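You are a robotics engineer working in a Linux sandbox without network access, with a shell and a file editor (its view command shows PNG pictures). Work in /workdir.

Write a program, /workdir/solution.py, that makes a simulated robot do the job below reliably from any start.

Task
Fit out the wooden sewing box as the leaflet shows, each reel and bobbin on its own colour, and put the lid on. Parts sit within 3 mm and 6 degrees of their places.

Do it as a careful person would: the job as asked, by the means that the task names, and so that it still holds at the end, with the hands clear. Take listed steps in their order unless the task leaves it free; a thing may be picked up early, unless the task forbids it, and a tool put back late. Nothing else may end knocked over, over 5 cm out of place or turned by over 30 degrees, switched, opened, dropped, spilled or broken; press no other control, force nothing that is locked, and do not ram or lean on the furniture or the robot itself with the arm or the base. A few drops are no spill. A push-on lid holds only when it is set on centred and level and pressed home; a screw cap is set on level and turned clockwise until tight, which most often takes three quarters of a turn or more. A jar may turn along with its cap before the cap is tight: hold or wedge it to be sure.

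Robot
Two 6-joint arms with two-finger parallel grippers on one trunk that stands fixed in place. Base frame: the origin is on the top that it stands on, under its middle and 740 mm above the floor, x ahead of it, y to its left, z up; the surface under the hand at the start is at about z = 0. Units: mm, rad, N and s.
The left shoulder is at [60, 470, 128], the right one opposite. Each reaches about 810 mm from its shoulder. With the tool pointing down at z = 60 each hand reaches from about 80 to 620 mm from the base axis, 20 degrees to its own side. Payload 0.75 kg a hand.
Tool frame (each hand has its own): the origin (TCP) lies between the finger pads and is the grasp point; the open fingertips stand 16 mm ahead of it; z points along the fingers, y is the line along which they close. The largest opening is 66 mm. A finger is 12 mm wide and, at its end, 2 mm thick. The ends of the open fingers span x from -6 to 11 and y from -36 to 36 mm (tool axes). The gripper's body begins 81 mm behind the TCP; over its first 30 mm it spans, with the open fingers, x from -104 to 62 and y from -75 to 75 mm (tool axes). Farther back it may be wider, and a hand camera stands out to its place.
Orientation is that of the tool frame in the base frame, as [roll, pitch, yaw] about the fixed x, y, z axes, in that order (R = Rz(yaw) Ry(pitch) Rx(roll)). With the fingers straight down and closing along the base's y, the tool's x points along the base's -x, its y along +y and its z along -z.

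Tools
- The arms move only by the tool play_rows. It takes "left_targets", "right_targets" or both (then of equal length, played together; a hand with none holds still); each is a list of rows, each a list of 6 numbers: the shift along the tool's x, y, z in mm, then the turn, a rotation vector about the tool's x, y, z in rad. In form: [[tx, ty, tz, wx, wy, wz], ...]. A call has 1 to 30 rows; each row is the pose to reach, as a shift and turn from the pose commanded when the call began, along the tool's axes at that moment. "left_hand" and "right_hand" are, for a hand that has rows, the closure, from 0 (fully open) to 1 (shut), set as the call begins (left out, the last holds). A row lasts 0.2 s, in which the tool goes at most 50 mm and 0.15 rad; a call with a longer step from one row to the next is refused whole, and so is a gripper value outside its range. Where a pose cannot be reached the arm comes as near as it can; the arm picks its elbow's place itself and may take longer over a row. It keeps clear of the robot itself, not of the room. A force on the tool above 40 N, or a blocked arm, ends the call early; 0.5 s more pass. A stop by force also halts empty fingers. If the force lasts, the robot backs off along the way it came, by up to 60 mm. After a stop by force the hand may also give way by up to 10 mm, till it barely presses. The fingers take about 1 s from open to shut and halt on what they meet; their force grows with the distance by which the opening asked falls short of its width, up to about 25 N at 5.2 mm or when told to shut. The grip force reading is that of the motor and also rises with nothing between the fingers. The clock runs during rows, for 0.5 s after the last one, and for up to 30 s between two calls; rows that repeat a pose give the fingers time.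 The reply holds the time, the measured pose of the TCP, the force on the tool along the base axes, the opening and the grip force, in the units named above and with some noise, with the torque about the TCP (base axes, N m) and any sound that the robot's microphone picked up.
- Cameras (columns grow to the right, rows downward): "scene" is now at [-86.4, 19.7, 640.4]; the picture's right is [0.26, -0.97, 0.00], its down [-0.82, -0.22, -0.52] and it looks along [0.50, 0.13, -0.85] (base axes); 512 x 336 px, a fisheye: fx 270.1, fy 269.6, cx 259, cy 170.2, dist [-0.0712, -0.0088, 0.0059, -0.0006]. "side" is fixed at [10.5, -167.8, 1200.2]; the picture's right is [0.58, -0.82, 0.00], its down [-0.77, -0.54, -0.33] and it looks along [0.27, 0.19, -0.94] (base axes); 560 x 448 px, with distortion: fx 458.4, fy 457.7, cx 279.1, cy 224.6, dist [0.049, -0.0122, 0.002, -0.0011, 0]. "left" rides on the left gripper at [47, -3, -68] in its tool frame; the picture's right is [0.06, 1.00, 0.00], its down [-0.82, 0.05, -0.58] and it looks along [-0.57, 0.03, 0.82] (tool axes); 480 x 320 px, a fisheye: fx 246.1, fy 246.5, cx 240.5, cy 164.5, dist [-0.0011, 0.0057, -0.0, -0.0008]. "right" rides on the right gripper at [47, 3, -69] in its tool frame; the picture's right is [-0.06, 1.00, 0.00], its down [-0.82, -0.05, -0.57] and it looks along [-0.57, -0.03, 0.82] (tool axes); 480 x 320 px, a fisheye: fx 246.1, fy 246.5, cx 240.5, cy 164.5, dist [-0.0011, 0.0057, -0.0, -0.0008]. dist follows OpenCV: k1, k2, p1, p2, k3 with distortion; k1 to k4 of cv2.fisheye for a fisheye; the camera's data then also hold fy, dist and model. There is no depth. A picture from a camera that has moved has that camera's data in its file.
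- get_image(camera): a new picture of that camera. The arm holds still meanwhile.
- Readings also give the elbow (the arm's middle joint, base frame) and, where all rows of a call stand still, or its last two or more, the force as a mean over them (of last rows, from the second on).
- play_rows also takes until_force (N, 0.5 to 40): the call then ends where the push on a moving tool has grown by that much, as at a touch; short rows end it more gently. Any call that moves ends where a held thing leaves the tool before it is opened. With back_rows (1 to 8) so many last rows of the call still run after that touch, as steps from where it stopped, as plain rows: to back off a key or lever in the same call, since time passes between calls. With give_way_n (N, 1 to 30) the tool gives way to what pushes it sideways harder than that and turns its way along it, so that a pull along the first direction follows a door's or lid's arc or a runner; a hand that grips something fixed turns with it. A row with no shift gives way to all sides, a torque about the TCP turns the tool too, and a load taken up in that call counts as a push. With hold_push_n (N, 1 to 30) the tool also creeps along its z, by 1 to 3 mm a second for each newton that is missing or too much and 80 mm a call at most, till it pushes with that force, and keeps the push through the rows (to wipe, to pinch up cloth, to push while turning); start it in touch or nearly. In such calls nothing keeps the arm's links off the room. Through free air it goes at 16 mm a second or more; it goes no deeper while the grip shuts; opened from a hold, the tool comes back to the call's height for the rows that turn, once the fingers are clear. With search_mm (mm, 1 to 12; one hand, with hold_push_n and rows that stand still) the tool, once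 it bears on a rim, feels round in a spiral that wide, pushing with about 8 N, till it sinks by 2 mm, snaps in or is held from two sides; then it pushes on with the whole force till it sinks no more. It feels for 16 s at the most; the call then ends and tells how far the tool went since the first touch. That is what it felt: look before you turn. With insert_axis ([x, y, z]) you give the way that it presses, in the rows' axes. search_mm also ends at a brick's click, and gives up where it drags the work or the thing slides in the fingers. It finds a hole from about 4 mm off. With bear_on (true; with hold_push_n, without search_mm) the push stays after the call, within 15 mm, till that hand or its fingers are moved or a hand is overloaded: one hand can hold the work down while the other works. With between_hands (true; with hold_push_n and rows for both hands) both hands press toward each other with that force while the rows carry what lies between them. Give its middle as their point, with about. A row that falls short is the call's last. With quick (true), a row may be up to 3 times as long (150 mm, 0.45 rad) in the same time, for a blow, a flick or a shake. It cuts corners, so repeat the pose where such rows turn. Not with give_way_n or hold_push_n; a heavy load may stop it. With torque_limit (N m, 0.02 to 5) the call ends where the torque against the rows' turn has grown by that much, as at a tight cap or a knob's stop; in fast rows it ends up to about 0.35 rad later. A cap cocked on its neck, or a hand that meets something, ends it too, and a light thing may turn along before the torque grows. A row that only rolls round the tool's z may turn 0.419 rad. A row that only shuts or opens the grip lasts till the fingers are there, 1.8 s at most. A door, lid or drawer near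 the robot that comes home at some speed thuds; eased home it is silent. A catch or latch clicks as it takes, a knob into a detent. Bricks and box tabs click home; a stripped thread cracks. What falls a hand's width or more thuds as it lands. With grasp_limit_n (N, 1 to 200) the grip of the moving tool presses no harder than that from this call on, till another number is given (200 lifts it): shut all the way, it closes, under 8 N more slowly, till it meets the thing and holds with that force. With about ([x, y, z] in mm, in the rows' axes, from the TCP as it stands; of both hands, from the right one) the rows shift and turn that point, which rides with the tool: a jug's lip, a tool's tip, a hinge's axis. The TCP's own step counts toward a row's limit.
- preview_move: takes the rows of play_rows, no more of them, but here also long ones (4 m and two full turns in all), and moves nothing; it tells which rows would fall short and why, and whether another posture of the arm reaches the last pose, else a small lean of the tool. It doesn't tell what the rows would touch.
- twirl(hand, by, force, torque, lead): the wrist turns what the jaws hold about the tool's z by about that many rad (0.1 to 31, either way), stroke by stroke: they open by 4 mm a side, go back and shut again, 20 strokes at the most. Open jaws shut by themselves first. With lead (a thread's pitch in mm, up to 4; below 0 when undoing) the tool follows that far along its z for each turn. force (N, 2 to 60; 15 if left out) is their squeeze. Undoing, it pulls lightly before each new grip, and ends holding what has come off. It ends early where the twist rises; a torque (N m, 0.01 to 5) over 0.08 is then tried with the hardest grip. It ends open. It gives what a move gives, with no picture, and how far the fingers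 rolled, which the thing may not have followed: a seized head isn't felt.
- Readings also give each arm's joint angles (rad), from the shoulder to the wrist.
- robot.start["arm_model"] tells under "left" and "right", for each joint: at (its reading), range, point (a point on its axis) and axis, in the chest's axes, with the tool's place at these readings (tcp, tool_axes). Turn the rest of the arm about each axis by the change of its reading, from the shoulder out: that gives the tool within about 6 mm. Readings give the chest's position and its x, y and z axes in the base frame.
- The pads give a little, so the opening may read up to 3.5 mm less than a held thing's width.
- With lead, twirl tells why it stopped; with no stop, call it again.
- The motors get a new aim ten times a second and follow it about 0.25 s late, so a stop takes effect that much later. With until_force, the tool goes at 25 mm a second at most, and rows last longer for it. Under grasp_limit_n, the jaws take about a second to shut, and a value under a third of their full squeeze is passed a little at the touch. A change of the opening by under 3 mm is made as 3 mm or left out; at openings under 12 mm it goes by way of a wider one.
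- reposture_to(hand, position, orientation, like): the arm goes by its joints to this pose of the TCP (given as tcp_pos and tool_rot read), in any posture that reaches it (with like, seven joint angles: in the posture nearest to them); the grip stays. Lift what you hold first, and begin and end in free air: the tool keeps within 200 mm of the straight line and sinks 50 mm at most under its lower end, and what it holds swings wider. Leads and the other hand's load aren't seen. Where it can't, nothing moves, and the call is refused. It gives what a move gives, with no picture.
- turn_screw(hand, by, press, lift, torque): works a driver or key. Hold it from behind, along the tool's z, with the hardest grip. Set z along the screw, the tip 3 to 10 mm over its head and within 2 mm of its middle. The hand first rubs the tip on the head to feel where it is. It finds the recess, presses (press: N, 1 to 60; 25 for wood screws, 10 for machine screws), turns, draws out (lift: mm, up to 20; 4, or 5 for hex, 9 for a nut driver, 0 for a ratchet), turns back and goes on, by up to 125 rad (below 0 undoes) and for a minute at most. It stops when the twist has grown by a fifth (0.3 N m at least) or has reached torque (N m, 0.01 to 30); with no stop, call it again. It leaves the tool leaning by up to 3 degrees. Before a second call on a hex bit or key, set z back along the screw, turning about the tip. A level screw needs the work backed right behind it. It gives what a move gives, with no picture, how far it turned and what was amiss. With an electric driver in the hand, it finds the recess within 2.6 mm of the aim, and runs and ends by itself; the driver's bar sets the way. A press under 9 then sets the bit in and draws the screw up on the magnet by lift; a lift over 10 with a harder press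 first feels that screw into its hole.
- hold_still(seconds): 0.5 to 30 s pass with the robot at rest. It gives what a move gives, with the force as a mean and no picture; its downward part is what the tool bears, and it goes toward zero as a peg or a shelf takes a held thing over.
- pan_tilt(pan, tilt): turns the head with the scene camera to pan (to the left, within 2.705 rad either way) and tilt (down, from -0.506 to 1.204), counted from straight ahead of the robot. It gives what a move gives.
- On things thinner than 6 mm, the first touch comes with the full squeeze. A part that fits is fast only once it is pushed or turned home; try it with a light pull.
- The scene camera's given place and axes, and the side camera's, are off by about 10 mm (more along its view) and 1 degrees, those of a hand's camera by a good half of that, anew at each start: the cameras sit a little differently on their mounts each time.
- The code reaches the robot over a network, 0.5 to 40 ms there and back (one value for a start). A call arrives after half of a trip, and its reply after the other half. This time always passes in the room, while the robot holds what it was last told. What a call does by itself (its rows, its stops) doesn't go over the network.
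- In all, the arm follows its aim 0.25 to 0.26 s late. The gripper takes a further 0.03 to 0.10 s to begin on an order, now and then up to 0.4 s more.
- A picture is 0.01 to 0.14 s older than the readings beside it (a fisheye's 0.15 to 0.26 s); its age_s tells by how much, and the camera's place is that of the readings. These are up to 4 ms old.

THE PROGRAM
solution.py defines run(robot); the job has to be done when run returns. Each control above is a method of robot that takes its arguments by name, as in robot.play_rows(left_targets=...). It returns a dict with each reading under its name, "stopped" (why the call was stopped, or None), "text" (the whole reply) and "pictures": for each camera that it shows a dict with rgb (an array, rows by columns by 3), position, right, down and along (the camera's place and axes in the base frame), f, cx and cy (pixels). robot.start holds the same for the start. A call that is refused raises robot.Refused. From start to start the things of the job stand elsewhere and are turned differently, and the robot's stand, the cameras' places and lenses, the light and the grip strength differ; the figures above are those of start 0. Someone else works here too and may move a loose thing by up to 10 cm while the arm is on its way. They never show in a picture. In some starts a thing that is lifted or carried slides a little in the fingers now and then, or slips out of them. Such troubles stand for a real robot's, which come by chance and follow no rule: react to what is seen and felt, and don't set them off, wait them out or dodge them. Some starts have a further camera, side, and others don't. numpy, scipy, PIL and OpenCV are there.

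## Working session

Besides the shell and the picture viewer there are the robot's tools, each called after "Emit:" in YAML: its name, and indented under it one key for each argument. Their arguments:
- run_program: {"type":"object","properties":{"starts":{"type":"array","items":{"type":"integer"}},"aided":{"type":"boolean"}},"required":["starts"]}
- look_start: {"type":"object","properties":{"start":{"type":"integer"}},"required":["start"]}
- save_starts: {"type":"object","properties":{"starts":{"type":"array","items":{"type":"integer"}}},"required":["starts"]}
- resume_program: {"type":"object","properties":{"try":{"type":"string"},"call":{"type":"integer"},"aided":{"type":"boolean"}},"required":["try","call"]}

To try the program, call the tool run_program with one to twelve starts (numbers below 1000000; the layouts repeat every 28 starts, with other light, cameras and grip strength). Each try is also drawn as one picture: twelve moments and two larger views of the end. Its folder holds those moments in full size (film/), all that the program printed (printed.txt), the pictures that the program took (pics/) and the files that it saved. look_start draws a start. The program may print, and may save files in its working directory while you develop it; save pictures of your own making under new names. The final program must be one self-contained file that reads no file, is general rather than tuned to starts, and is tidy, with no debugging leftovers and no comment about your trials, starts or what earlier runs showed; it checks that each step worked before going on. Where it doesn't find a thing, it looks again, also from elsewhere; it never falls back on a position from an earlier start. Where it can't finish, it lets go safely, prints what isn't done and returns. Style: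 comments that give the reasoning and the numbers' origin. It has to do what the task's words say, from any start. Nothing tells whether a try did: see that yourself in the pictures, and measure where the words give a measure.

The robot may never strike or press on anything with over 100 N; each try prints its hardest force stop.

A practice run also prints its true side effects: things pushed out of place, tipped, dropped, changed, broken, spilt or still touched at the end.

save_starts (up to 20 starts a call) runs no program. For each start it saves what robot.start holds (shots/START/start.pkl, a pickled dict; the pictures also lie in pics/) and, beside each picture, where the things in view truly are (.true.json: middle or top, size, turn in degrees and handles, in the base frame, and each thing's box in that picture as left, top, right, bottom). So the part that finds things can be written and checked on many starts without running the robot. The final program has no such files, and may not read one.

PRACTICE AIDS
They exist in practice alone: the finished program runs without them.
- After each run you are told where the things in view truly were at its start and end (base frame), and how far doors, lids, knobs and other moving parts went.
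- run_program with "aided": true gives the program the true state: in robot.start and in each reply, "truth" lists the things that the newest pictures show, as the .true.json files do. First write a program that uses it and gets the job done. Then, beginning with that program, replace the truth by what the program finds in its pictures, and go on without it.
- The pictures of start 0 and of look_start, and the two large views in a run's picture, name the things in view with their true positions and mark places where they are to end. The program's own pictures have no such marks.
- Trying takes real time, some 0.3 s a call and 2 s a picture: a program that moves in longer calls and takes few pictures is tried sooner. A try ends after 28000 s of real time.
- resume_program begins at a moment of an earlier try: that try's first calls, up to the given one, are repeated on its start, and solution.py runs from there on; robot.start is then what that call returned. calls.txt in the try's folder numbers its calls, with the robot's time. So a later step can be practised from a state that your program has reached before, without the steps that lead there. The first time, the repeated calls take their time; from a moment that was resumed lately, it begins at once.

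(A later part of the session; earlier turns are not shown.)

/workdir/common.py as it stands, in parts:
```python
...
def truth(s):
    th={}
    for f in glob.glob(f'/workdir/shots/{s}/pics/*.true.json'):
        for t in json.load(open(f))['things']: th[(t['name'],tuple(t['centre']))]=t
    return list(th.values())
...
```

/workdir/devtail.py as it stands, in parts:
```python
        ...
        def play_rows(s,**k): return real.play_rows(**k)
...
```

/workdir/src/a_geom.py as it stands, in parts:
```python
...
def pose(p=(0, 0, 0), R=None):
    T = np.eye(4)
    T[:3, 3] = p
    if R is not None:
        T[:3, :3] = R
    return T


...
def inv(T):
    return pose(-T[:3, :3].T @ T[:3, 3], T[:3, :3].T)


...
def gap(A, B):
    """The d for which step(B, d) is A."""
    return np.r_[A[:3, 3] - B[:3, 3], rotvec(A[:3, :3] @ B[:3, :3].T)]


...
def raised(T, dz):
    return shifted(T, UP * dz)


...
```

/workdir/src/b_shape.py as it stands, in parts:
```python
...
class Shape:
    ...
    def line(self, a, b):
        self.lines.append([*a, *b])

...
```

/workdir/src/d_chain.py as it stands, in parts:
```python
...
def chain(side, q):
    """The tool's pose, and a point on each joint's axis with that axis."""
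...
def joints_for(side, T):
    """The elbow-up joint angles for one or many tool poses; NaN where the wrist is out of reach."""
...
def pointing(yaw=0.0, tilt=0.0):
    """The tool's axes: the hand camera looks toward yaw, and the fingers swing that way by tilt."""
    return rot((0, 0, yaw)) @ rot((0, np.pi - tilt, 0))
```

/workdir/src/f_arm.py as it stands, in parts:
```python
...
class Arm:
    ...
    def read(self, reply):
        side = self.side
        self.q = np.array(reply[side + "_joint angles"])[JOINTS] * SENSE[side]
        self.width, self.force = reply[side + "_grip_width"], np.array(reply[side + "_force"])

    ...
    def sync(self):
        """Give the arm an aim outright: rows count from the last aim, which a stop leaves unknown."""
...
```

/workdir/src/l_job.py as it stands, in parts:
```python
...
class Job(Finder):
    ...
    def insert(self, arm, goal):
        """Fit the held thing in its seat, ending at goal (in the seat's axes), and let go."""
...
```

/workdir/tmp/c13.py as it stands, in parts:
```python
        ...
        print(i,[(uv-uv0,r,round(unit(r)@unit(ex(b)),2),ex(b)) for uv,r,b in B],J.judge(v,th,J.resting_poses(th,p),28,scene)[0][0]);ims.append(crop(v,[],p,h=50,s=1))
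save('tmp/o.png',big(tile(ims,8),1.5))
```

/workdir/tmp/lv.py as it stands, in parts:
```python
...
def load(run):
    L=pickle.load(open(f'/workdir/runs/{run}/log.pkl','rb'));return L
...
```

```bash
cd /workdir && cat > exp7.py <<'E'
def run2(robot):
    J=Job(robot);a=J.arms['right'];R=[]
    for b in J.arms.values(): b.sync()
    def rec(tag,r):
        q=joints_for('right',pose(r['right_tcp_pos'],Rotation.from_euler('xyz',r['right_tool_rot']).as_matrix()));a.read(r)
        R.append((tag,r['time_s'],a.q.copy(),a.aim.copy(),np.array(r['right_tcp_pos']),q,r['text']))
    def go(aim,how):
        if how=='rows':
            row=gap(inv(chain('right',a.aim)[0])@chain('right',aim)[0],np.eye(4)).tolist()
            r=robot.play_rows(right_targets=[row])
        else:
            T=chain('right',aim)[0]
            r=robot.reposture_to(hand='right',position=T[:3,3].tolist(),orientation=Rotation.from_matrix(T[:3,:3]).as_euler('xyz').tolist(),like=np.insert(aim,2,0).tolist())
        a.aim=aim;return r
    try:
      for name,p in (('mid',(440,-400,100)),('far',(620,-400,100))):
        for how in ('rows','repo'):
            T=pose(p,pointing());a.line(raised(T,20),30,1);a.line(T,10,3)
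            for j,st,n in ((0,.0008,14),(2,.0015,16),(1,.002,18)):
                for sg in (1,-1):
                    for k in range(n): rec('%s %s %d %d'%(name,how,j,sg),go(a.aim+np.eye(6)[j]*st*sg,how))
    finally: pickle.dump(R,open('r.pkl','wb'))
E
./build exp7.py; echo
```

```text
(no output)
```

Emit:
run_program:
  starts: [0]
  aided: true

```text
start 0: the program ran to its end; ended at 295 s after 394 calls; force stops 0; side effects: none; picture: runs/023_start0/film.png
truly, at the start (base frame, mm): wooden sewing box middle [238.0, 85.0, 34.0], turned -5.0 degrees; long divider middle [296.0, -140.0, 30.0], turned -13.0 degrees; short divider middle [303.0, -109.0, 30.0], turned -13.0 degrees; short divider middle [310.0, -78.0, 30.0], turned -13.0 degrees; red cotton reel middle [151.0, 360.0, 22.0], turned -7.0 degrees; red plastic bobbin middle [354.0, 265.0, 21.0], turned -90.0 degrees; blue cotton reel middle [444.0, 389.0, 30.0], turned 32.0 degrees; blue plastic bobbin middle [354.0, 445.0, 21.0], turned -90.0 degrees; green cotton reel middle [229.0, 552.0, 22.0], turned -65.0 degrees; green plastic bobbin middle [354.0, 385.0, 21.0], turned -90.0 degrees; yellow cotton reel middle [560.0, 431.0, 22.0], turned 176.0 degrees; yellow plastic bobbin middle [354.0, 325.0, 21.0], turned -90.0 degrees; pincushion middle [282.0, 443.0, 26.0], turned -90.0 degrees; round tape measure middle [471.0, -34.0, 11.0], turned 32.0 degrees; silver thimble middle [292.0, 556.0, 11.0], turned -156.0 degrees; needle case middle [440.0, 257.0, 33.0], turned 51.0 degrees
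truly, at the end (base frame, mm): wooden sewing box middle [238.0, 85.0, 34.0], turned -5.0 degrees; long divider middle [296.0, -140.0, 30.0], turned -13.0 degrees; short divider middle [303.0, -109.0, 30.0], turned -13.0 degrees; short divider middle [310.0, -78.0, 30.0], turned -13.0 degrees; red cotton reel middle [151.0, 360.0, 22.0], turned -7.0 degrees; red plastic bobbin middle [354.0, 265.0, 21.0], turned -90.0 degrees; blue cotton reel middle [444.0, 389.0, 30.0], turned 32.0 degrees; blue plastic bobbin middle [354.0, 445.0, 21.0], turned -90.0 degrees; green cotton reel middle [229.0, 552.0, 22.0], turned -65.0 degrees; green plastic bobbin middle [354.0, 385.0, 21.0], turned -90.0 degrees; yellow cotton reel middle [560.0, 431.0, 22.0], turned 176.0 degrees; yellow plastic bobbin middle [354.0, 325.0, 21.0], turned -90.0 degrees; pincushion middle [282.0, 443.0, 26.0], turned -90.0 degrees; round tape measure middle [471.0, -34.0, 11.0], turned 32.0 degrees; silver thimble middle [292.0, 556.0, 11.0], turned -156.0 degrees; needle case middle [440.0, 257.0, 33.0], turned 51.0 degrees
cpu 1 pictures 0
```

```bash
cd /workdir && cat > tmp/d2.py <<'E'
import pickle,numpy as np,sys
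import matplotlib
E
./py tmp/d2.py; cat > tmp/d2.py <<'E'
import pickle,numpy as np,sys,cv2
np.set_printoptions(suppress=True,linewidth=200,precision=1)
R=pickle.load(open(sys.argv[1],'rb'))
import collections
G=collections.OrderedDict()
for r in R: G.setdefault(' '.join(r[0].split()[:2]),[]).append(r)
ims=[]
for t,L in G.items():
    q=np.array([l[5] for l in L]);aim=np.array([l[3] for l in L]);print(t,q[0].round(2).tolist(),np.diff([l[1] for l in L]).mean())
    im=np.full((6*100,len(L)*5+10,3),255,np.uint8)
    for j in range(6):
        for y in range(-40,41,10): cv2.line(im,(0,j*100+50-y),(im.shape[1],j*100+50-y),(235,235,235),1)
        cv2.line(im,(0,j*100),(im.shape[1],j*100),(0,0,0),1)
        k=2 if j in (1,2) else 4
        for s,c in (((aim[:,j]-aim[0,j]),(255,0,0)),(q[:,j]-q[0,j],(0,0,255))):
            cv2.polylines(im,[np.c_[np.arange(len(L))*5,j*100+80-(j not in (0,1,2))*30-s*1000*k].round().astype(np.int32)],False,c,1)
    cv2.putText(im,t,(200,15),0,.5,(0,0,0));ims.append(im)
cv2.imwrite('tmp/o.png',np.vstack([np.hstack(ims[i:i+2]) for i in range(0,len(ims),2)]))
print(R[100][6])
E
./py tmp/d2.py runs/023_start0/r.pkl
```

```text
mid rows [0.18, 0.17, 1.8, -0.0, 1.18, 0.18] 0.7315789473684211
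mid repo [0.18, 0.17, 1.79, -0.0, 1.18, 0.18] 0.7294736842105262
far rows [0.12, 0.86, 0.64, 0.0, 1.65, 0.12] 0.7357894736842105
far repo [0.13, 0.86, 0.65, -0.01, 1.64, 0.12] 0.7294736842105264
time_s: 81.8
left_tcp_pos: [363.8, 473.2, 329.3]
left_tool_rot: [-3.14, -0.005, -3.14]
left_force: [1.1, -0.4, 0.2]
left_moment: [0.01, 0.0, 0.0]
left_grip_width: 65.9
left_gripper_force: 0.0
left_joint angles: [-0.012, -0.129, 0.0, 1.375, 0.002, 1.901, -0.01]
left_elbow: [80.0, 470.1, 433.1]
right_tcp_pos: [439.0, -399.1, 97.6]
right_tool_rot: [-3.14, -0.007, -3.133]
right_force: [-1.1, -1.3, 1.3]
right_moment: [-0.04, 0.09, 0.01]
right_grip_width: 65.9
right_gripper_force: 0.2
right_joint angles: [0.185, 0.173, 0.0, 1.794, 0.0, 1.182, 0.176]
right_elbow: [167.9, -450.1, 413.0]
chest position: [0.0, 0.1, 128.0]
chest axes: [[1.0, 0.0, 0.0], [0.0, 1.0, 0.0], [0.0, 0.0, 1.0]]
head pan, tilt: [0.26, 1.021]Traceback (most recent call last):
  File "/workdir/tmp/d2.py", line 2, in <module>
    import matplotlib
ModuleNotFoundError: No module named 'matplotlib'
```

View /workdir/tmp/o.png

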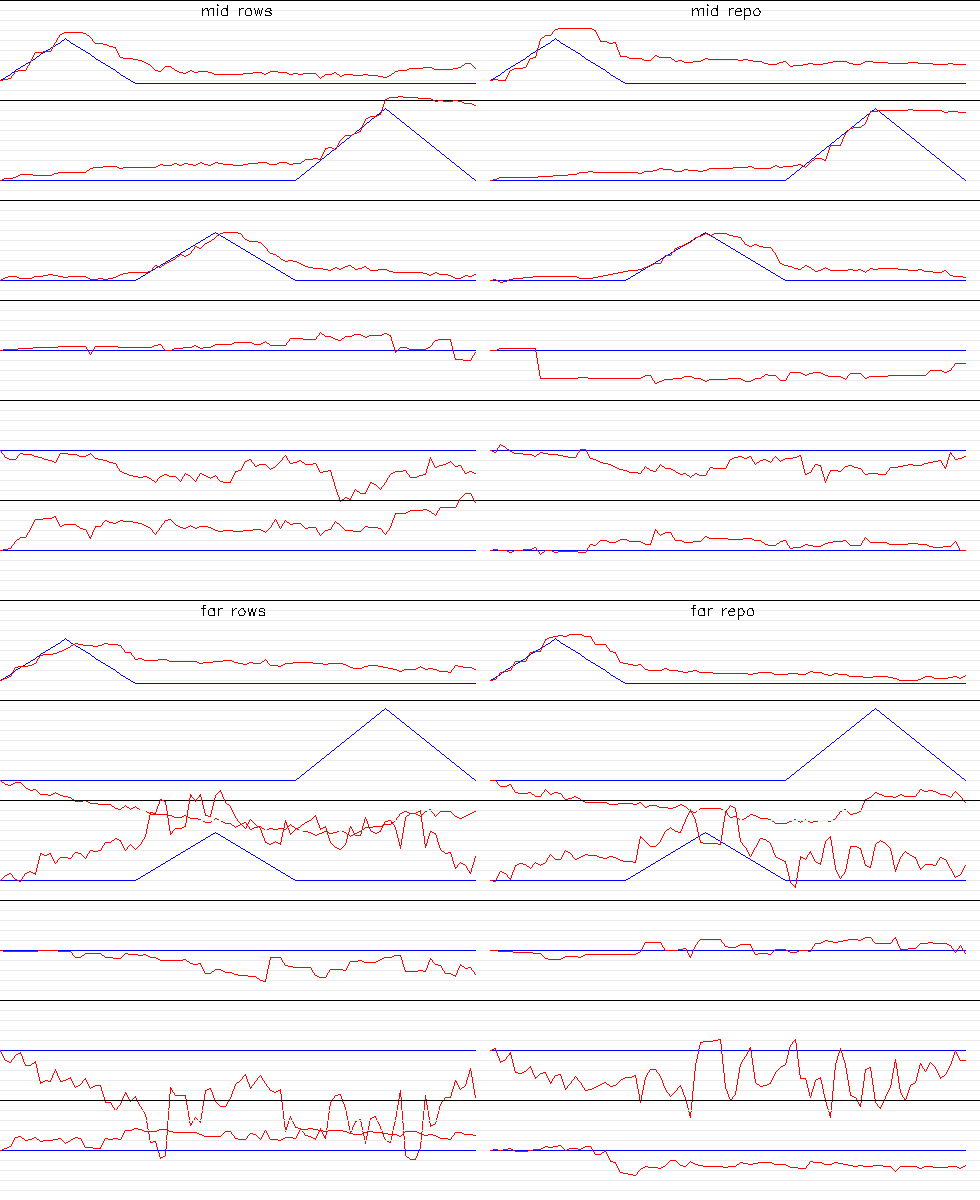

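```bash
cd /workdir && cut -c1-170 runs/019_start20/notes.txt | grep -v "refit\| load \|spin" | head -150
```

```text
  1 mount 1.00
  2 mount 0.99
  2 box 0.85
  2 rack 0.88
  2 lid 0.77
  2 wall 0 726.00
  2 wall 1 615.00
  3 calibrate left (1968, (0.9), 1)
  3 calibrate left None
  4 calibrate left (1646, (0.91), 2)
  5 calibrate left (1600, (0.93), 3)
  6 calibrate left (1693, (0.88), 6)
  7 calibrate left (1604, (0.88), 1)
  8 calibrate right (1781, (0.87), 6)
  9 calibrate right (1821, (0.88), 2)
  9 calibrate right None
 10 calibrate right (1592, (0.86), 2)
 11 calibrate right (1679, (0.86), 2)
 12 calibrate right (1766, (0.84), 4)
 13 large board 40 0.61 0.28 273 0.63 [-11.8 -18.4]
 13 large board 125 0.61 0.28 273 0.63 [-11.8 -18.4]
 13 found tape measure 0.95 [115. 241.  11.] 0.02
 13 found red bobbin 0.93 [303. 215.  14.] 0.01
 13 found red reel 0.91 [194. 341.  22.] 0.02
 13 found pincushion 0.91 [534. 331.  18.] 0.01
 13 found needle case 0.61 [475. -24.   7.] 1.65
 13 found thimble 0.84 [447. 391.  11.] 0.02
 13 sweep left 254.36 0.86
 14 found needle case 0.66 [ 218. -207.   10.] 1.51
 14 sweep left 311.28 0.74
 15 large board 40 0.54 0.38 191 0.66 [-13.5 -15.8]
 15 check red reel 0.81 0.91
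 15 check red bobbin 0.86 0.93
 15 check tape measure 0.90 0.95
 15 found blue reel 0.87 [322. 482.  22.] 0.02
 15 found green bobbin 0.84 [305. 330.  14.] 0.00
 15 found yellow bobbin 0.82 [303. 275.  21.] 0.03
 15 found yellow reel 0.73 [218. 493.  22.] 0.02
 15 found blue bobbin 0.70 [300. 392.  18.] 1.56
 15 found green reel 0.63 [259. 347.  30.] 0.01
 15 sweep left 279.32 0.63
 16 large rack 40 1.00 0.68 351 0.84 [-20.2  -9.4]
 16 large rack 40 1.00 0.57 360 0.69 [-20.2  -9.5]
 16 large lid 40 0.70 0.56 234 0.97 [-29.6   1.5]
 16 sweep right 206.18 0.50
 17 large leaflet 40 0.60 0.31 771 0.35 [-28.3 -20.4]
 17 large leaflet 125 0.60 0.28 771 0.35 [-28.3 -20.4]
 17 sweep right 190.41 0.45
 18 large rack 40 0.95 0.77 325 0.74 [ 1.6 -0.1]
 18 large rack 40 0.95 0.65 328 0.62 [ 1.7 -0.1]
 18 sweep right 158.73 0.38
 19 check yellow reel 0.90 0.73
 19 check blue reel 0.90 0.87
 19 check thimble 0.74 0.84
 19 check pincushion 0.95 0.91
 19 found blue bobbin 0.81 [304. 394.  21.] 0.02
 19 sweep left 120.07 0.31
 20 sweep left 126.81 0.26
 21 large leaflet 40 0.57 0.22 771 0.42 [-22.8 -23. ]
 21 large leaflet 125 0.57 0.20 760 0.28 [-15.2 -14.3]
 21 sweep left 101.19 0.24
 22 large board 40 0.68 0.43 230 0.65 [-1.8  4.1]
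 22 check yellow reel 0.82 0.90
 22 check green reel 0.75 0.63
 22 check blue reel 0.87 0.90
 22 check red reel 0.77 0.90
 22 check yellow bobbin 0.79 0.82
 22 check blue bobbin 0.85 0.81
 22 check red bobbin 0.79 0.90
 22 sweep left 88.34 0.21
 23 large leaflet 40 0.50 0.32 499 0.23 [-41.5 -39.7]
 23 large leaflet 125 0.50 0.37 471 0.15 [-84.3 -16.5]
 23 sweep left 67.80 0.20
 24 large lid 40 0.59 0.62 259 0.98 [0.9 0.5]
 24 found needle case 0.69 [470. -98.  10.] 1.51
 24 sweep right 67.74 0.15
 25 sweep right 50.11 0.14
 26 check yellow reel 0.83 0.90
 26 check blue reel 0.90 0.90
 26 check blue bobbin 0.89 0.87
 26 check thimble 0.79 0.86
 26 found needle case 0.84 [342. 331.  33.] 0.01
 26 sweep left 37.89 0.12
 26 == long divider right seat 3.03 [ 308.8 -251.4    8. ] 0.00
 27 large lid 40 0.60 0.58 246 0.97 [ 1.6 -1.1]
 28 grasp [-0.5 -0.1 -1.5] 2.60
 33 arrive [(795, (0.87)), (1317, (0.9))]
 35 off [ 0.4  0.  63. ] [-0.1 -0.1  0. ] [(783, (0.85)), (1248, (0.9))] [-0.6  1.9  2.4]
 37 off [ 1.4 -0.7 62.4] [-0.2 -0.2 -0. ] [(779, (0.85)), (1239, (0.9))] [-1.7 -3.   0.8]
 39 off [ 0.5 -0.1 60.5] [-0.2 -0.2 -0. ] [(785, (0.85)), (1224, (0.89))] [ 0.5 -2.  -0.2]
 41 off [ 0.6  0.5 51.9] [0.3 0.6 0.1] [(743, (0.84)), (1089, (0.89))] [-2.4 -6.5 -1.2]
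 43 off [ 0.2  1.6 49.2] [0.8 1.1 0.4] [(719, (0.85)), (1080, (0.9))] [-0.2  3.2  2.2]
 45 off [-0.6 -1.2 49.4] [ 0.9  0.9 -0.3] [(737, (0.83)), (1020, (0.89))] [-2.9 -2.9 -1. ]
 47 off [-0.2 -1.2 49.2] [ 0.8  0.8 -0. ] [(734, (0.85)), (1023, (0.89))] [-1.1 -1.3  0.7]
 49 off [ 0.8 -0.6 48.4] [0.8 0.9 0. ] [(735, (0.84)), (1016, (0.89))] [-0.9 -1.7  1.4]
 51 off [-1.3  1.6 59.5] [0.1 0.3 0. ] [(769, (0.85)), (1208, (0.88))] [ 3.   7.9 -1.8]
 53 off [ 0.1 -0.7 65.2] [-0.6 -0.1 -0. ] [(781, (0.86)), (1260, (0.87))] [ 3.1  3.3 -2.3]
 55 off [ 1.1 -0.7 67.5] [-0.7 -0.2  0.2] [(783, (0.86)), (1306, (0.89))] [ 1.3  1.  -2.7]
 57 off [-2.4  0.4 53.6] [-0.1  1.3  0.3] [(741, (0.84)), (1097, (0.9))] [-1.9 -4.4  1.3]
 59 off [ 0.1  0.6 50.3] [0.  1.2 0.1] [(727, (0.86)), (1075, (0.86))] [-1.1 -0.3  3.1]
 61 off [-0.8  0.3 47.4] [ 0.4  2.8 -0. ] [(734, (0.84)), (1040, (0.87))] [-0.7  5.1  4. ]
 63 off [-0.4 -0.2 47.9] [0.5 2.7 0. ] [(734, (0.85)), (1012, (0.88))] [-3.3 -4.3 -1. ]
 65 off [ 0.1  0.1 48.9] [0.4 2.8 0. ] [(741, (0.85)), (1024, (0.88))] [-0.6 -1.3 -3.6]
 67 off [-1.1 -0.7 49.3] [0.1 2.8 0.5] [(753, (0.85)), (1025, (0.88))] [-2.  -1.6  0.8]
 69 off [-0.9  1.  58.4] [ 0.4  0.5 -0.3] [(771, (0.84)), (1192, (0.87))] [ 4.3  8.2 -0.4]
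 71 off [ 1.3  1.  62. ] [-0.1 -0.1 -0.1] [(785, (0.87)), (1228, (0.88))] [ 2.7  6.  -1. ]
 73 off [ 2.   0.3 64.3] [-0.  -0.4 -0.1] [(790, (0.86)), (1265, (0.87))] [2.4 6.4 0.4]
 75 off [-0.4  0.3 54. ] [0.3 0.7 0.1] [(756, (0.85)), (1085, (0.88))] [-1.2 -1.   1.7]
 77 off [ 0.7  0.9 54.7] [0.2 1.  0.2] [(766, (0.85)), (1102, (0.87))] [-3.6 -8.6 -1.1]
 79 off [ 1.   0.3 54.1] [ 0.1  0.8 -0. ] [(762, (0.85)), (1086, (0.88))] [-0.6 -3.   1. ]
 81 off [ 0.5  1.3 48. ] [ 0.7  1.3 -0.3] [(729, (0.84)), (1031, (0.88))] [-0.2 -1.   2.3]
 83 off [ 0.4  0.6 44.3] [0.5 1.6 0. ] [(699, (0.82)), (985, (0.86))] [ 0.9 -1.6  1.9]
 85 off [-0.5  0.8 39.1] [0.6 2.2 0.2] [(677, (0.82)), (922, (0.88))] [2.  1.8 4.3]
 87 off [ 0.5 -0.1 -0.1] [0.4 0.1 0.2] [(500, (0.64)), (915, (0.83))] [0.7 0.5 6.8]
 88 sits long divider 239 0.68 0.58 0.23
 88 == short divider right seat 1.32 [ 305.5 -219.6    8. ] 0.00
 90 grasp [ 0.3 -0.8 -0.8] 2.60
 95 arrive [(947, (0.89)), (1107, (0.88))]
 97 off [ 1.2 -0.1 61.6] [-0.5 -4.1  0.1] [(901, (0.87)), (1098, (0.91))] [-4.2 -7.8 -2. ]
 99 off [-0.9 -1.8 61.7] [-0.8 -4.2 -0. ] [(886, (0.86)), (1113, (0.91))] [-3.3 -5.8 -2.6]
101 off [-0.2 -1.3 60.8] [-0.4 -4.2 -0.7] [(882, (0.88)), (1112, (0.91))] [0.7 1.2 0.4]
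103 off [ 0.4 -0.9 55.4] [ 0.1 -4.6 -0.2] [(860, (0.87)), (1096, (0.92))] [ 0.6 -1.1  2.3]
105 off [ 0.7 -1.8 51.1] [ 0.5 -4.8 -0.6] [(866, (0.86)), (1085, (0.91))] [-0.9 -0.7  2. ]
107 off [-0.8  1.7 61.8] [ 0.  -0.1  0.2] [(879, (0.88)), (1116, (0.89))] [4.9 9.5 0.3]
109 off [ 0.1 -0.6 64.5] [-0.4  0.1  0.1] [(903, (0.86)), (1119, (0.87))] [ 0.6 -0.2 -2.6]
111 off [ 0.4 -0.5 64.3] [-0.4  0.3 -0.1] [(891, (0.87)), (1116, (0.88))] [4.1 8.8 1.3]
113 off [ 0.2 -0.6 54.7] [ 0.4 -0.2 -0.1] [(848, (0.86)), (1087, (0.9))] [-1.4 -0.8  1.9]
115 off [-0.4 -1.7 54.5] [ 0.6 -0.3 -0.1] [(867, (0.83)), (1086, (0.9))] [-2.6 -8.3 -1.8]
117 off [ 0.  -0.7 53. ] [ 0.8 -0.4 -0. ] [(846, (0.86)), (1089, (0.9))] [1.  1.7 2. ]
119 off [ 0.1  0.  49.3] [ 1.  -0.6 -0.4] [(828, (0.87)), (1087, (0.9))] [-1.2 -3.   1.5]
121 off [-0.3  0.9 44.1] [ 1.2 -0.9 -0.2] [(812, (0.86)), (1042, (0.9))] [-1.  -1.1  4. ]
123 off [-0.4 -0.9  1.8] [-0.1  0.1  0.2] [(504, (0.77)), (916, (0.9))] [1.9 2.4 2.8]
124 sits short divider 37 0.51 0.52 0.12
124 == short divider right seat 2.07 [ 302.1 -187.7    8. ] 0.00
126 grasp [ 0.2 -0.4 -2.1] 2.60
131 arrive [(882, (0.83)), (959, (0.86))]
133 off [-1.7  1.3 62.3] [-0.1  0.5 -0.3] [(874, (0.8)), (883, (0.87))] [ -4.  -10.6  -1.6]
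135 off [ 0.5 -0.3 59.8] [0.4 0.2 0.1] [(840, (0.8)), (847, (0.84))] [2.4 4.9 1.8]
137 off [ 1.5 -2.1 61.1] [0.2 0.2 0.1] [(845, (0.81)), (861, (0.85))] [-2.  -5.5 -1.3]
139 off [-0.5 -1.8 53.1] [0.4 0.  0.3] [(796, (0.78)), (776, (0.81))] [1.3 4.4 1.9]
141 off [ 1.2  0.6 50.3] [ 1.4 -4.8 -0.1] [(752, (0.79)), (774, (0.79))] [7.1 6.7 5. ]
143 off [-1.3 -1.3 54. ] [ 0.7 -5.2 -0.6] [(777, (0.78)), (776, (0.82))] [ -6.  -13.2  -4.9]
145 off [ 0.5  0.9 48.3] [ 1.4 -5.5  0.4] [(737, (0.76)), (766, (0.83))] [3.5 7.3 2.3]
147 off [ 1.5  0.9 44.2] [ 2.4 -8.1 -0. ] [(706, (0.76)), (735, (0.8))] [ -4.3 -12.1  -0.6]
149 off [-0.7 -0.7 60.6] [-0.3 -0.   0.4] [(758, (0.8)), (853, (0.84))] [ 5.5 16.2  2.2]
151 off [-0.6 -0.3 60.8] [-0.3 -0.1 -0.3] [(765, (0.79)), (854, (0.83))] [ 2.4  6.9 -0.6]
153 off [-0.4 -0.7 62.6] [-0.5  0.1  0.1] [(764, (0.82)), (865, (0.85))] [ 2.5  6.3 -0.7]
155 off [ 1.1 -0.2 54.6] [ 0.2 -0.3  0.2] [(729, (0.77)), (791, (0.83))] [1.3 2.3 2.6]
157 off [ 0.1 -0.2 53. ] [ 0.3 -0.5 -0.1] [(728, (0.78)), (778, (0.85))] [0.3 3.2 2.9]
159 off [ 0.8  1.  50. ] [ 0.9 -0.8  0. ] [(720, (0.78)), (776, (0.81))] [-0.1 -3.2  2.5]
```

```bash
cd /workdir && cat > tmp/d3.py <<'E'
import common,numpy as np
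for n in range(28):
    t=common.truth(n);b=[x for x in t if 'box' in x['name']][0];l=[x for x in t if x['name']=='long divider'][0]
    print(n,b['centre'][:2],b['yaw'],'| rack',l['centre'][:2],l['yaw'])
E
./py tmp/d3.py
```

```text
0 [238.0, 85.0] -5.0 | rack [296.0, -140.0] -13.0
1 [326.0, 56.0] -92.0 | rack [348.0, -200.0] -16.0
2 [269.0, 54.0] -147.0 | rack [395.0, -231.0] -4.0
3 [286.0, -12.0] -87.0 | rack [327.0, -264.0] -8.0
4 [278.0, 44.0] -95.0 | rack [274.0, -207.0] -5.0
5 [272.0, 1.0] -92.0 | rack [358.0, -277.0] -4.0
6 [262.0, -10.0] -91.0 | rack [320.0, -301.0] 6.0
7 [192.0, -8.0] -84.0 | rack [416.0, -251.0] -4.0
8 [229.0, 61.0] 170.0 | rack [330.0, -205.0] -12.0
9 [241.0, 6.0] 32.0 | rack [230.0, -263.0] -12.0
10 [320.0, -33.0] -172.0 | rack [332.0, -251.0] -6.0
11 [206.0, 35.0] 93.0 | rack [364.0, -207.0] 0.0
12 [378.0, 55.0] -80.0 | rack [252.0, -209.0] 2.0
13 [218.0, 20.0] -5.0 | rack [364.0, -207.0] 0.0
14 [262.0, 41.0] -82.0 | rack [364.0, -207.0] 0.0
15 [339.0, 39.0] -88.0 | rack [277.0, -205.0] 2.0
16 [305.0, 16.0] 0.0 | rack [312.0, -205.0] 21.0
17 [228.0, 48.0] 26.0 | rack [351.0, -204.0] 5.0
18 [279.0, -9.0] -90.0 | rack [309.0, -281.0] -15.0
19 [325.0, 44.0] -83.0 | rack [376.0, -211.0] -5.0
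20 [233.0, 3.0] 96.0 | rack [311.0, -250.0] 6.0
21 [246.0, 42.0] -167.0 | rack [324.0, -207.0] 2.0
22 [320.0, -35.0] -12.0 | rack [360.0, -257.0] 1.0
23 [217.0, 45.0] -91.0 | rack [330.0, -217.0] 17.0
24 [224.0, 55.0] 91.0 | rack [304.0, -201.0] 5.0
25 [269.0, 24.0] 172.0 | rack [300.0, -200.0] -8.0
26 [314.0, 13.0] -95.0 | rack [337.0, -269.0] 4.0
27 [282.0, 6.0] 87.0 | rack [357.0, -254.0] 5.0
```

```bash
cd /workdir && cat > tmp/d4.py <<'E'
import pickle,numpy as np,sys
np.set_printoptions(suppress=True,linewidth=200,precision=1)
R=pickle.load(open('runs/023_start0/r.pkl','rb'))
for r in R:
    if r[0].startswith('far rows'): print(r[0][9:],((r[5]-r[3])*1000).round().astype(int),r[4],(r[3]*1000)[[0,1,2,4]])
E
./py tmp/d4.py
```

```text
0 1 [ -4  58 -12   5  15  -4] [ 619.7 -399.8   96.8] [ 127.8  806.2  654.1 1630.2]
0 1 [-4 57 -9  5 13 -3] [ 619.8 -399.5   97.1] [ 128.6  806.2  654.1 1630.2]
0 1 [-4 56 -8  5 12 -3] [ 619.7 -399.3   97.1] [ 129.4  806.2  654.1 1630.2]
0 1 [ -3  57 -12   5  14  -1] [ 619.7 -398.    97.3] [ 130.2  806.2  654.1 1630.2]
0 1 [ -3  58 -13   5  15   0] [ 619.7 -397.9   97.5] [ 131.   806.2  654.1 1630.2]
0 1 [-4 55 -8  5 12 -1] [ 619.7 -397.8   97.8] [ 131.8  806.2  654.1 1630.2]
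0 1 [-5 53 -7  5 12 -1] [ 619.5 -397.8   98.2] [ 132.6  806.2  654.1 1630.2]
0 1 [-5 54 -9  5 13 -1] [ 619.5 -397.5   98.4] [ 133.4  806.2  654.1 1630.2]
0 1 [-4 51  2  5  7 -2] [ 618.7 -396.4   96.8] [ 134.2  806.2  654.1 1630.2]
0 1 [-4 51  1  5  8 -1] [ 618.7 -396.3   97. ] [ 135.   806.2  654.1 1630.2]
0 1 [-5 51  1  5  8 -1] [ 618.6 -396.2   97.1] [ 135.8  806.2  654.1 1630.2]
0 1 [-6 53 -3  5 11 -1] [ 618.8 -396.1   97.5] [ 136.6  806.2  654.1 1630.2]
0 1 [-6 51  0  5  8 -1] [ 618.9 -395.9   97.7] [ 137.4  806.2  654.1 1630.2]
0 1 [-6 50  0  5  8 -2] [ 618.8 -395.6   97.9] [ 138.2  806.2  654.1 1630.2]
0 -1 [-5 50 -1  5  9 -1] [ 618.7 -395.2   98.2] [ 137.4  806.2  654.1 1630.2]
0 -1 [-3 48  2  3  6 -1] [ 618.7 -395.    98.6] [ 136.6  806.2  654.1 1630.2]
0 -1 [-3 48  1  3  7 -1] [ 618.7 -395.1   98.8] [ 135.8  806.2  654.1 1630.2]
0 -1 [-2 48 -1  4  8 -3] [ 618.8 -395.1   99.1] [ 135.   806.2  654.1 1630.2]
0 -1 [-1 47  3  4  6 -3] [ 618.6 -395.1   98.8] [ 134.2  806.2  654.1 1630.2]
0 -1 [-1 47  3  4  7 -3] [ 618.6 -395.2   99. ] [ 133.4  806.2  654.1 1630.2]
0 -1 [ 0 46  3  4  7 -3] [ 618.5 -395.2   99.2] [ 132.6  806.2  654.1 1630.2]
0 -1 [ 1 47  7  3  3 -1] [ 618.6 -395.1   97.8] [ 131.8  806.2  654.1 1630.2]
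0 -1 [ 2 47  7  3  2 -1] [ 618.6 -395.2   97.8] [ 131.   806.2  654.1 1630.2]
0 -1 [ 3 45  9  3  0 -1] [ 618.7 -395.2   98.3] [ 130.2  806.2  654.1 1630.2]
0 -1 [ 4 44  8  3  2 -1] [ 618.6 -395.3   98.9] [ 129.4  806.2  654.1 1630.2]
0 -1 [ 2 46  3  4  5  1] [ 619.  -396.1   99.3] [ 128.6  806.2  654.1 1630.2]
0 -1 [ 3 44  6  4  3  1] [ 618.9 -396.1   99.5] [ 127.8  806.2  654.1 1630.2]
0 -1 [ 2 45  4  4  4  2] [ 619.2 -397.    99.5] [ 127.   806.2  654.1 1630.2]
2 1 [ 3 43  5  4  2  2] [ 619.3 -397.    99.9] [ 127.   806.2  655.6 1630.2]
2 1 [ 2 43  7  4 -1  1] [ 619.  -397.3   98.7] [ 127.   806.2  657.1 1630.2]
2 1 [ 2 42 18  3 -8  1] [ 618.3 -397.5   96.1] [ 127.   806.2  658.6 1630.2]
2 1 [ 2 42 16  3 -7  1] [ 618.3 -397.5   96.2] [ 127.   806.2  660.1 1630.2]
2 1 [  2  41  21   3 -11   1] [ 617.9 -397.5   94.4] [ 127.   806.2  661.6 1630.2]
2 1 [  2  41  19   3 -11   1] [ 617.9 -397.5   94.6] [ 127.   806.2  663.1 1630.2]
2 1 [ 2 41  1  3  6  1] [ 617.6 -397.8   99.8] [ 127.   806.2  664.6 1630.2]
2 1 [ 2 40  2  3  4  1] [ 617.5 -397.9   99.5] [ 127.   806.2  666.1 1630.2]
2 1 [ 2 40  1  3  4  1] [ 617.5 -397.9   99.5] [ 127.   806.2  667.6 1630.2]
2 1 [ 2 41  0  3  4  1] [ 617.3 -397.9   98.6] [ 127.   806.2  669.1 1630.2]
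2 1 [ 2 40 15  2 -3  1] [ 615.9 -398.3   94.6] [ 127.   806.2  670.6 1630.2]
2 1 [ 2 39  9  2 -1  1] [ 616.2 -398.2   95.8] [ 127.   806.2  672.1 1630.2]
2 1 [ 1 39 12  2 -3  0] [ 615.8 -398.5   95. ] [ 127.   806.2  673.6 1630.2]
2 1 [ 2 37  0 -1  6  0] [ 616.2 -398.8   98.9] [ 127.   806.2  675.1 1630.2]
2 1 [ 2 37 -2 -1  6  0] [ 616.2 -398.8   99. ] [ 127.   806.2  676.6 1630.2]
2 1 [ 2 40  6  0  3  0] [ 614.9 -398.7   94.8] [ 127.   806.2  678.1 1630.2]
2 -1 [ 2 38 10  0  1  0] [ 614.7 -398.7   94.8] [ 127.   806.2  676.6 1630.2]
2 -1 [ 2 37  6  0  2  1] [ 615.8 -398.6   97.2] [ 127.   806.2  675.1 1630.2]
2 -1 [ 2 37  6  0  3  1] [ 615.8 -398.6   97.7] [ 127.   806.2  673.6 1630.2]
2 -1 [ 2 35  2 -1  7 -1] [ 616.2 -398.9  100.5] [ 127.   806.2  672.1 1630.2]
2 -1 [ 1 36  0 -1  8 -1] [ 616.6 -399.   100.7] [ 127.   806.2  670.6 1630.2]
2 -1 [ 1 37 -1 -1 10 -1] [ 616.7 -399.1  101. ] [ 127.   806.2  669.1 1630.2]
2 -1 [ 1 34  5 -1  6  0] [ 616.6 -399.   101.4] [ 127.   806.2  667.6 1630.2]
2 -1 [ 1 35  4 -1  8  0] [ 616.7 -399.   101.7] [ 127.   806.2  666.1 1630.2]
2 -1 [ 1 36  4 -2  9 -1] [ 616.8 -399.2  101.9] [ 127.   806.2  664.6 1630.2]
2 -1 [ 2 33 -2 -3  7  1] [ 618.4 -398.5  105.2] [ 127.   806.2  663.1 1630.2]
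2 -1 [ 1 34 -1  3  5 -1] [ 618.9 -398.2  104.9] [ 127.   806.2  661.6 1630.2]
2 -1 [ 1 34  1  3  5 -1] [ 618.8 -398.2  104.9] [ 127.   806.2  660.1 1630.2]
2 -1 [ 1 34  1  3  6 -1] [ 618.9 -398.3  105. ] [ 127.   806.2  658.6 1630.2]
2 -1 [ 1 34 15  1 -5 -1] [ 618.8 -398.3  101.6] [ 127.   806.2  657.1 1630.2]
2 -1 [ 1 37  9  1 -1 -1] [ 619.3 -398.2  102.3] [ 127.   806.2  655.6 1630.2]
2 -1 [ 1 35 14  1 -4 -1] [ 619.4 -398.2  102.6] [ 127.   806.2  654.1 1630.2]
1 1 [ 2 31 15  1 -4  2] [ 619.2 -398.2  102.9] [ 127.   808.2  654.1 1630.2]
1 1 [ 2 29 17  1 -6  2] [ 619.2 -398.2  102.4] [ 127.   810.2  654.1 1630.2]
1 1 [ 2 26 18  1 -6  2] [ 619.1 -398.2  102.5] [ 127.   812.2  654.1 1630.2]
1 1 [ 1 23 21 -1 -7  1] [ 618.9 -398.7  102.6] [ 127.   814.2  654.1 1630.2]
1 1 [ 1 22 14 -2 -4  1] [ 619.6 -398.8  104. ] [ 127.   816.2  654.1 1630.2]
1 1 [ 1 21 15 -2 -7  1] [ 619.8 -398.9  103. ] [ 127.   818.2  654.1 1630.2]
1 1 [ 1 18  7  0  2  1] [ 619.4 -398.4  106.1] [ 127.   820.2  654.1 1630.2]
1 1 [ 1 17  5  0  4  1] [ 619.5 -398.4  106.4] [ 127.   822.2  654.1 1630.2]
1 1 [ 1 15  4  0  4  1] [ 619.6 -398.4  106.3] [ 127.   824.2  654.1 1630.2]
1 1 [ 1 12  6  0  1  1] [ 619.9 -398.5  106.1] [ 127.   826.2  654.1 1630.2]
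1 1 [ 0  8 15  2 -5  1] [ 619.6 -398.5  104.5] [ 127.   828.2  654.1 1630.2]
1 1 [ 0  8 10  2 -2  0] [ 619.8 -398.6  105. ] [ 127.   830.2  654.1 1630.2]
1 1 [ 0  7 11  3 -2  0] [ 619.6 -398.6  104.3] [ 127.   832.2  654.1 1630.2]
1 1 [ 1  7 19  2 -8  1] [ 619.2 -398.5  100.8] [ 127.   834.2  654.1 1630.2]
1 1 [ 1  5 13  2 -2  1] [ 619.1 -398.3  102.6] [ 127.   836.2  654.1 1630.2]
1 1 [ 1  4 12  2 -1  1] [ 619.2 -398.4  102.6] [ 127.   838.2  654.1 1630.2]
1 1 [ 1  1 12  3 -4  1] [ 619.6 -398.3  102.5] [ 127.   840.2  654.1 1630.2]
1 1 [ 0  0 18  3 -7  0] [ 619.3 -398.4  100.3] [ 127.   842.2  654.1 1630.2]
1 -1 [ 0  2 18  3 -8  0] [ 619.3 -398.5  100.2] [ 127.   840.2  654.1 1630.2]
1 -1 [ 0  6 14  4 -2  0] [ 618.8 -398.6  100.2] [ 127.   838.2  654.1 1630.2]
1 -1 [-1 12  4  4  5  0] [ 619.2 -398.8  101.5] [ 127.   836.2  654.1 1630.2]
1 -1 [  0  15  20   0 -11   1] [ 619.6 -399.3   96.2] [ 127.   834.2  654.1 1630.2]
1 -1 [  0  16  21   0 -12   1] [ 619.5 -399.3   96.1] [ 127.   832.2  654.1 1630.2]
1 -1 [  0  18  21   0 -12   1] [ 619.5 -399.3   96.1] [ 127.   830.2  654.1 1630.2]
1 -1 [ 1 18 23  0 -9  1] [ 618.6 -399.    96.6] [ 127.   828.2  654.1 1630.2]
1 -1 [ 0 23  4  0  4  0] [ 619.4 -399.3  100.6] [ 127.   826.2  654.1 1630.2]
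1 -1 [ 0 26 13  3 -4  0] [ 619.3 -398.6   97.6] [ 127.   824.2  654.1 1630.2]
1 -1 [ 0 24 12  2 -3  0] [ 619.5 -399.    99.9] [ 127.   822.2  654.1 1630.2]
1 -1 [-1 29  3  1  2 -1] [ 620.  -399.3  101. ] [ 127.   820.2  654.1 1630.2]
1 -1 [-1 31  2 -1  4 -1] [ 620.  -399.7  101.4] [ 127.   818.2  654.1 1630.2]
1 -1 [-1 33  2 -1  4 -1] [ 620.  -399.8  101.4] [ 127.   816.2  654.1 1630.2]
1 -1 [ 1 33 -6 -1  8  1] [ 620.5 -398.9  105.1] [ 127.   814.2  654.1 1630.2]
1 -1 [ 1 34 -3  2  6  1] [ 620.4 -398.4  104.8] [ 127.   812.2  654.1 1630.2]
1 -1 [ 0 36 -5  1  7  0] [ 620.5 -398.8  104.9] [ 127.   810.2  654.1 1630.2]
1 -1 [ 0 40 -8  1 11  0] [ 620.3 -398.8  105.1] [ 127.   808.2  654.1 1630.2]
1 -1 [ 0 43  0 -1  4  0] [ 620.3 -399.3  102. ] [ 127.   806.2  654.1 1630.2]
```

```bash
cd /workdir && cat > exp7.py <<'E'
def run2(robot):
    J=Job(robot);a=J.arms['right'];R=[]
    for b in J.arms.values(): b.sync()
    def rec(tag,r):
        q=joints_for('right',pose(r['right_tcp_pos'],Rotation.from_euler('xyz',r['right_tool_rot']).as_matrix()));a.read(r)
        R.append((tag,r['time_s'],a.q.copy(),a.aim.copy(),np.array(r['right_tcp_pos']),q,r['text']))
    def go(aim,how):
        row=gap(inv(chain('right',a.aim)[0])@chain('right',aim)[0],np.eye(4)).tolist()
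        o=dict(give=dict(give_way_n=30),until=dict(until_force=30),torque=dict(torque_limit=5),rows3={})[how]
        r=robot.play_rows(right_targets=[row]*(3 if how=='rows3' else 1),**o)
        a.aim=aim;return r
    try:
      for name,p in (('far',(620,-400,100)),):
        for how in ('give','until','torque','rows3'):
            T=pose(p,pointing());a.sync();a.line(raised(T,20),30,1);a.line(T,10,3)
            for j,st,n in ((0,.0008,14),(2,.0015,16),(1,.003,18)):
                for sg in (1,-1):
                    for k in range(n): rec('%s %s %d %d'%(name,how,j,sg),go(a.aim+np.eye(6)[j]*st*sg,how))
    finally: pickle.dump(R,open('r.pkl','wb'))
E
./build exp7.py; echo
```

```text
(no output)
```

Emit:
run_program:
  starts: [0]
  aided: true

```text
start 0: the program ran to its end; ended at 337 s after 398 calls; force stops 0; side effects: none; picture: runs/024_start0/film.png
truly, at the start (base frame, mm): wooden sewing box middle [238.0, 85.0, 34.0], turned -5.0 degrees; long divider middle [296.0, -140.0, 30.0], turned -13.0 degrees; short divider middle [303.0, -109.0, 30.0], turned -13.0 degrees; short divider middle [310.0, -78.0, 30.0], turned -13.0 degrees; red cotton reel middle [151.0, 360.0, 22.0], turned -7.0 degrees; red plastic bobbin middle [354.0, 265.0, 21.0], turned -90.0 degrees; blue cotton reel middle [444.0, 389.0, 30.0], turned 32.0 degrees; blue plastic bobbin middle [354.0, 445.0, 21.0], turned -90.0 degrees; green cotton reel middle [229.0, 552.0, 22.0], turned -65.0 degrees; green plastic bobbin middle [354.0, 385.0, 21.0], turned -90.0 degrees; yellow cotton reel middle [560.0, 431.0, 22.0], turned 176.0 degrees; yellow plastic bobbin middle [354.0, 325.0, 21.0], turned -90.0 degrees; pincushion middle [282.0, 443.0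, 26.0], turned -90.0 degrees; round tape measure middle [471.0, -34.0, 11.0], turned 32.0 degrees; silver thimble middle [292.0, 556.0, 11.0], turned -156.0 degrees; needle case middle [440.0, 257.0, 33.0], turned 51.0 degrees
truly, at the end (base frame, mm): wooden sewing box middle [238.0, 85.0, 34.0], turned -5.0 degrees; long divider middle [296.0, -140.0, 30.0], turned -13.0 degrees; short divider middle [303.0, -109.0, 30.0], turned -13.0 degrees; short divider middle [310.0, -78.0, 30.0], turned -13.0 degrees; red cotton reel middle [151.0, 360.0, 22.0], turned -7.0 degrees; red plastic bobbin middle [354.0, 265.0, 21.0], turned -90.0 degrees; blue cotton reel middle [444.0, 389.0, 30.0], turned 32.0 degrees; blue plastic bobbin middle [354.0, 445.0, 21.0], turned -90.0 degrees; green cotton reel middle [229.0, 552.0, 22.0], turned -65.0 degrees; green plastic bobbin middle [354.0, 385.0, 21.0], turned -90.0 degrees; yellow cotton reel middle [560.0, 431.0, 22.0], turned 176.0 degrees; yellow plastic bobbin middle [354.0, 325.0, 21.0], turned -90.0 degrees; pincushion middle [282.0, 443.0, 26.0], turned -90.0 degrees; round tape measure middle [471.0, -34.0, 11.0], turned 32.0 degrees; silver thimble middle [292.0, 556.0, 11.0], turned -156.0 degrees; needle case middle [440.0, 257.0, 33.0], turned 51.0 degrees
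cpu 1 pictures 0
```

```bash
cd /workdir && ./py tmp/d2.py runs/024_start0/r.pkl | head -5
```

```text
far give [0.13, 0.85, 0.66, 0.0, 1.63, 0.12] 0.7378947368421054
far until [0.13, 0.85, 0.66, 0.0, 1.63, 0.13] 0.7357894736842105
far torque [0.12, 0.86, 0.65, 0.0, 1.64, 0.13] 0.7294736842105264
far rows3 [0.12, 0.85, 0.66, 0.0, 1.63, 0.12] 1.133684210526316
time_s: 85.1
```

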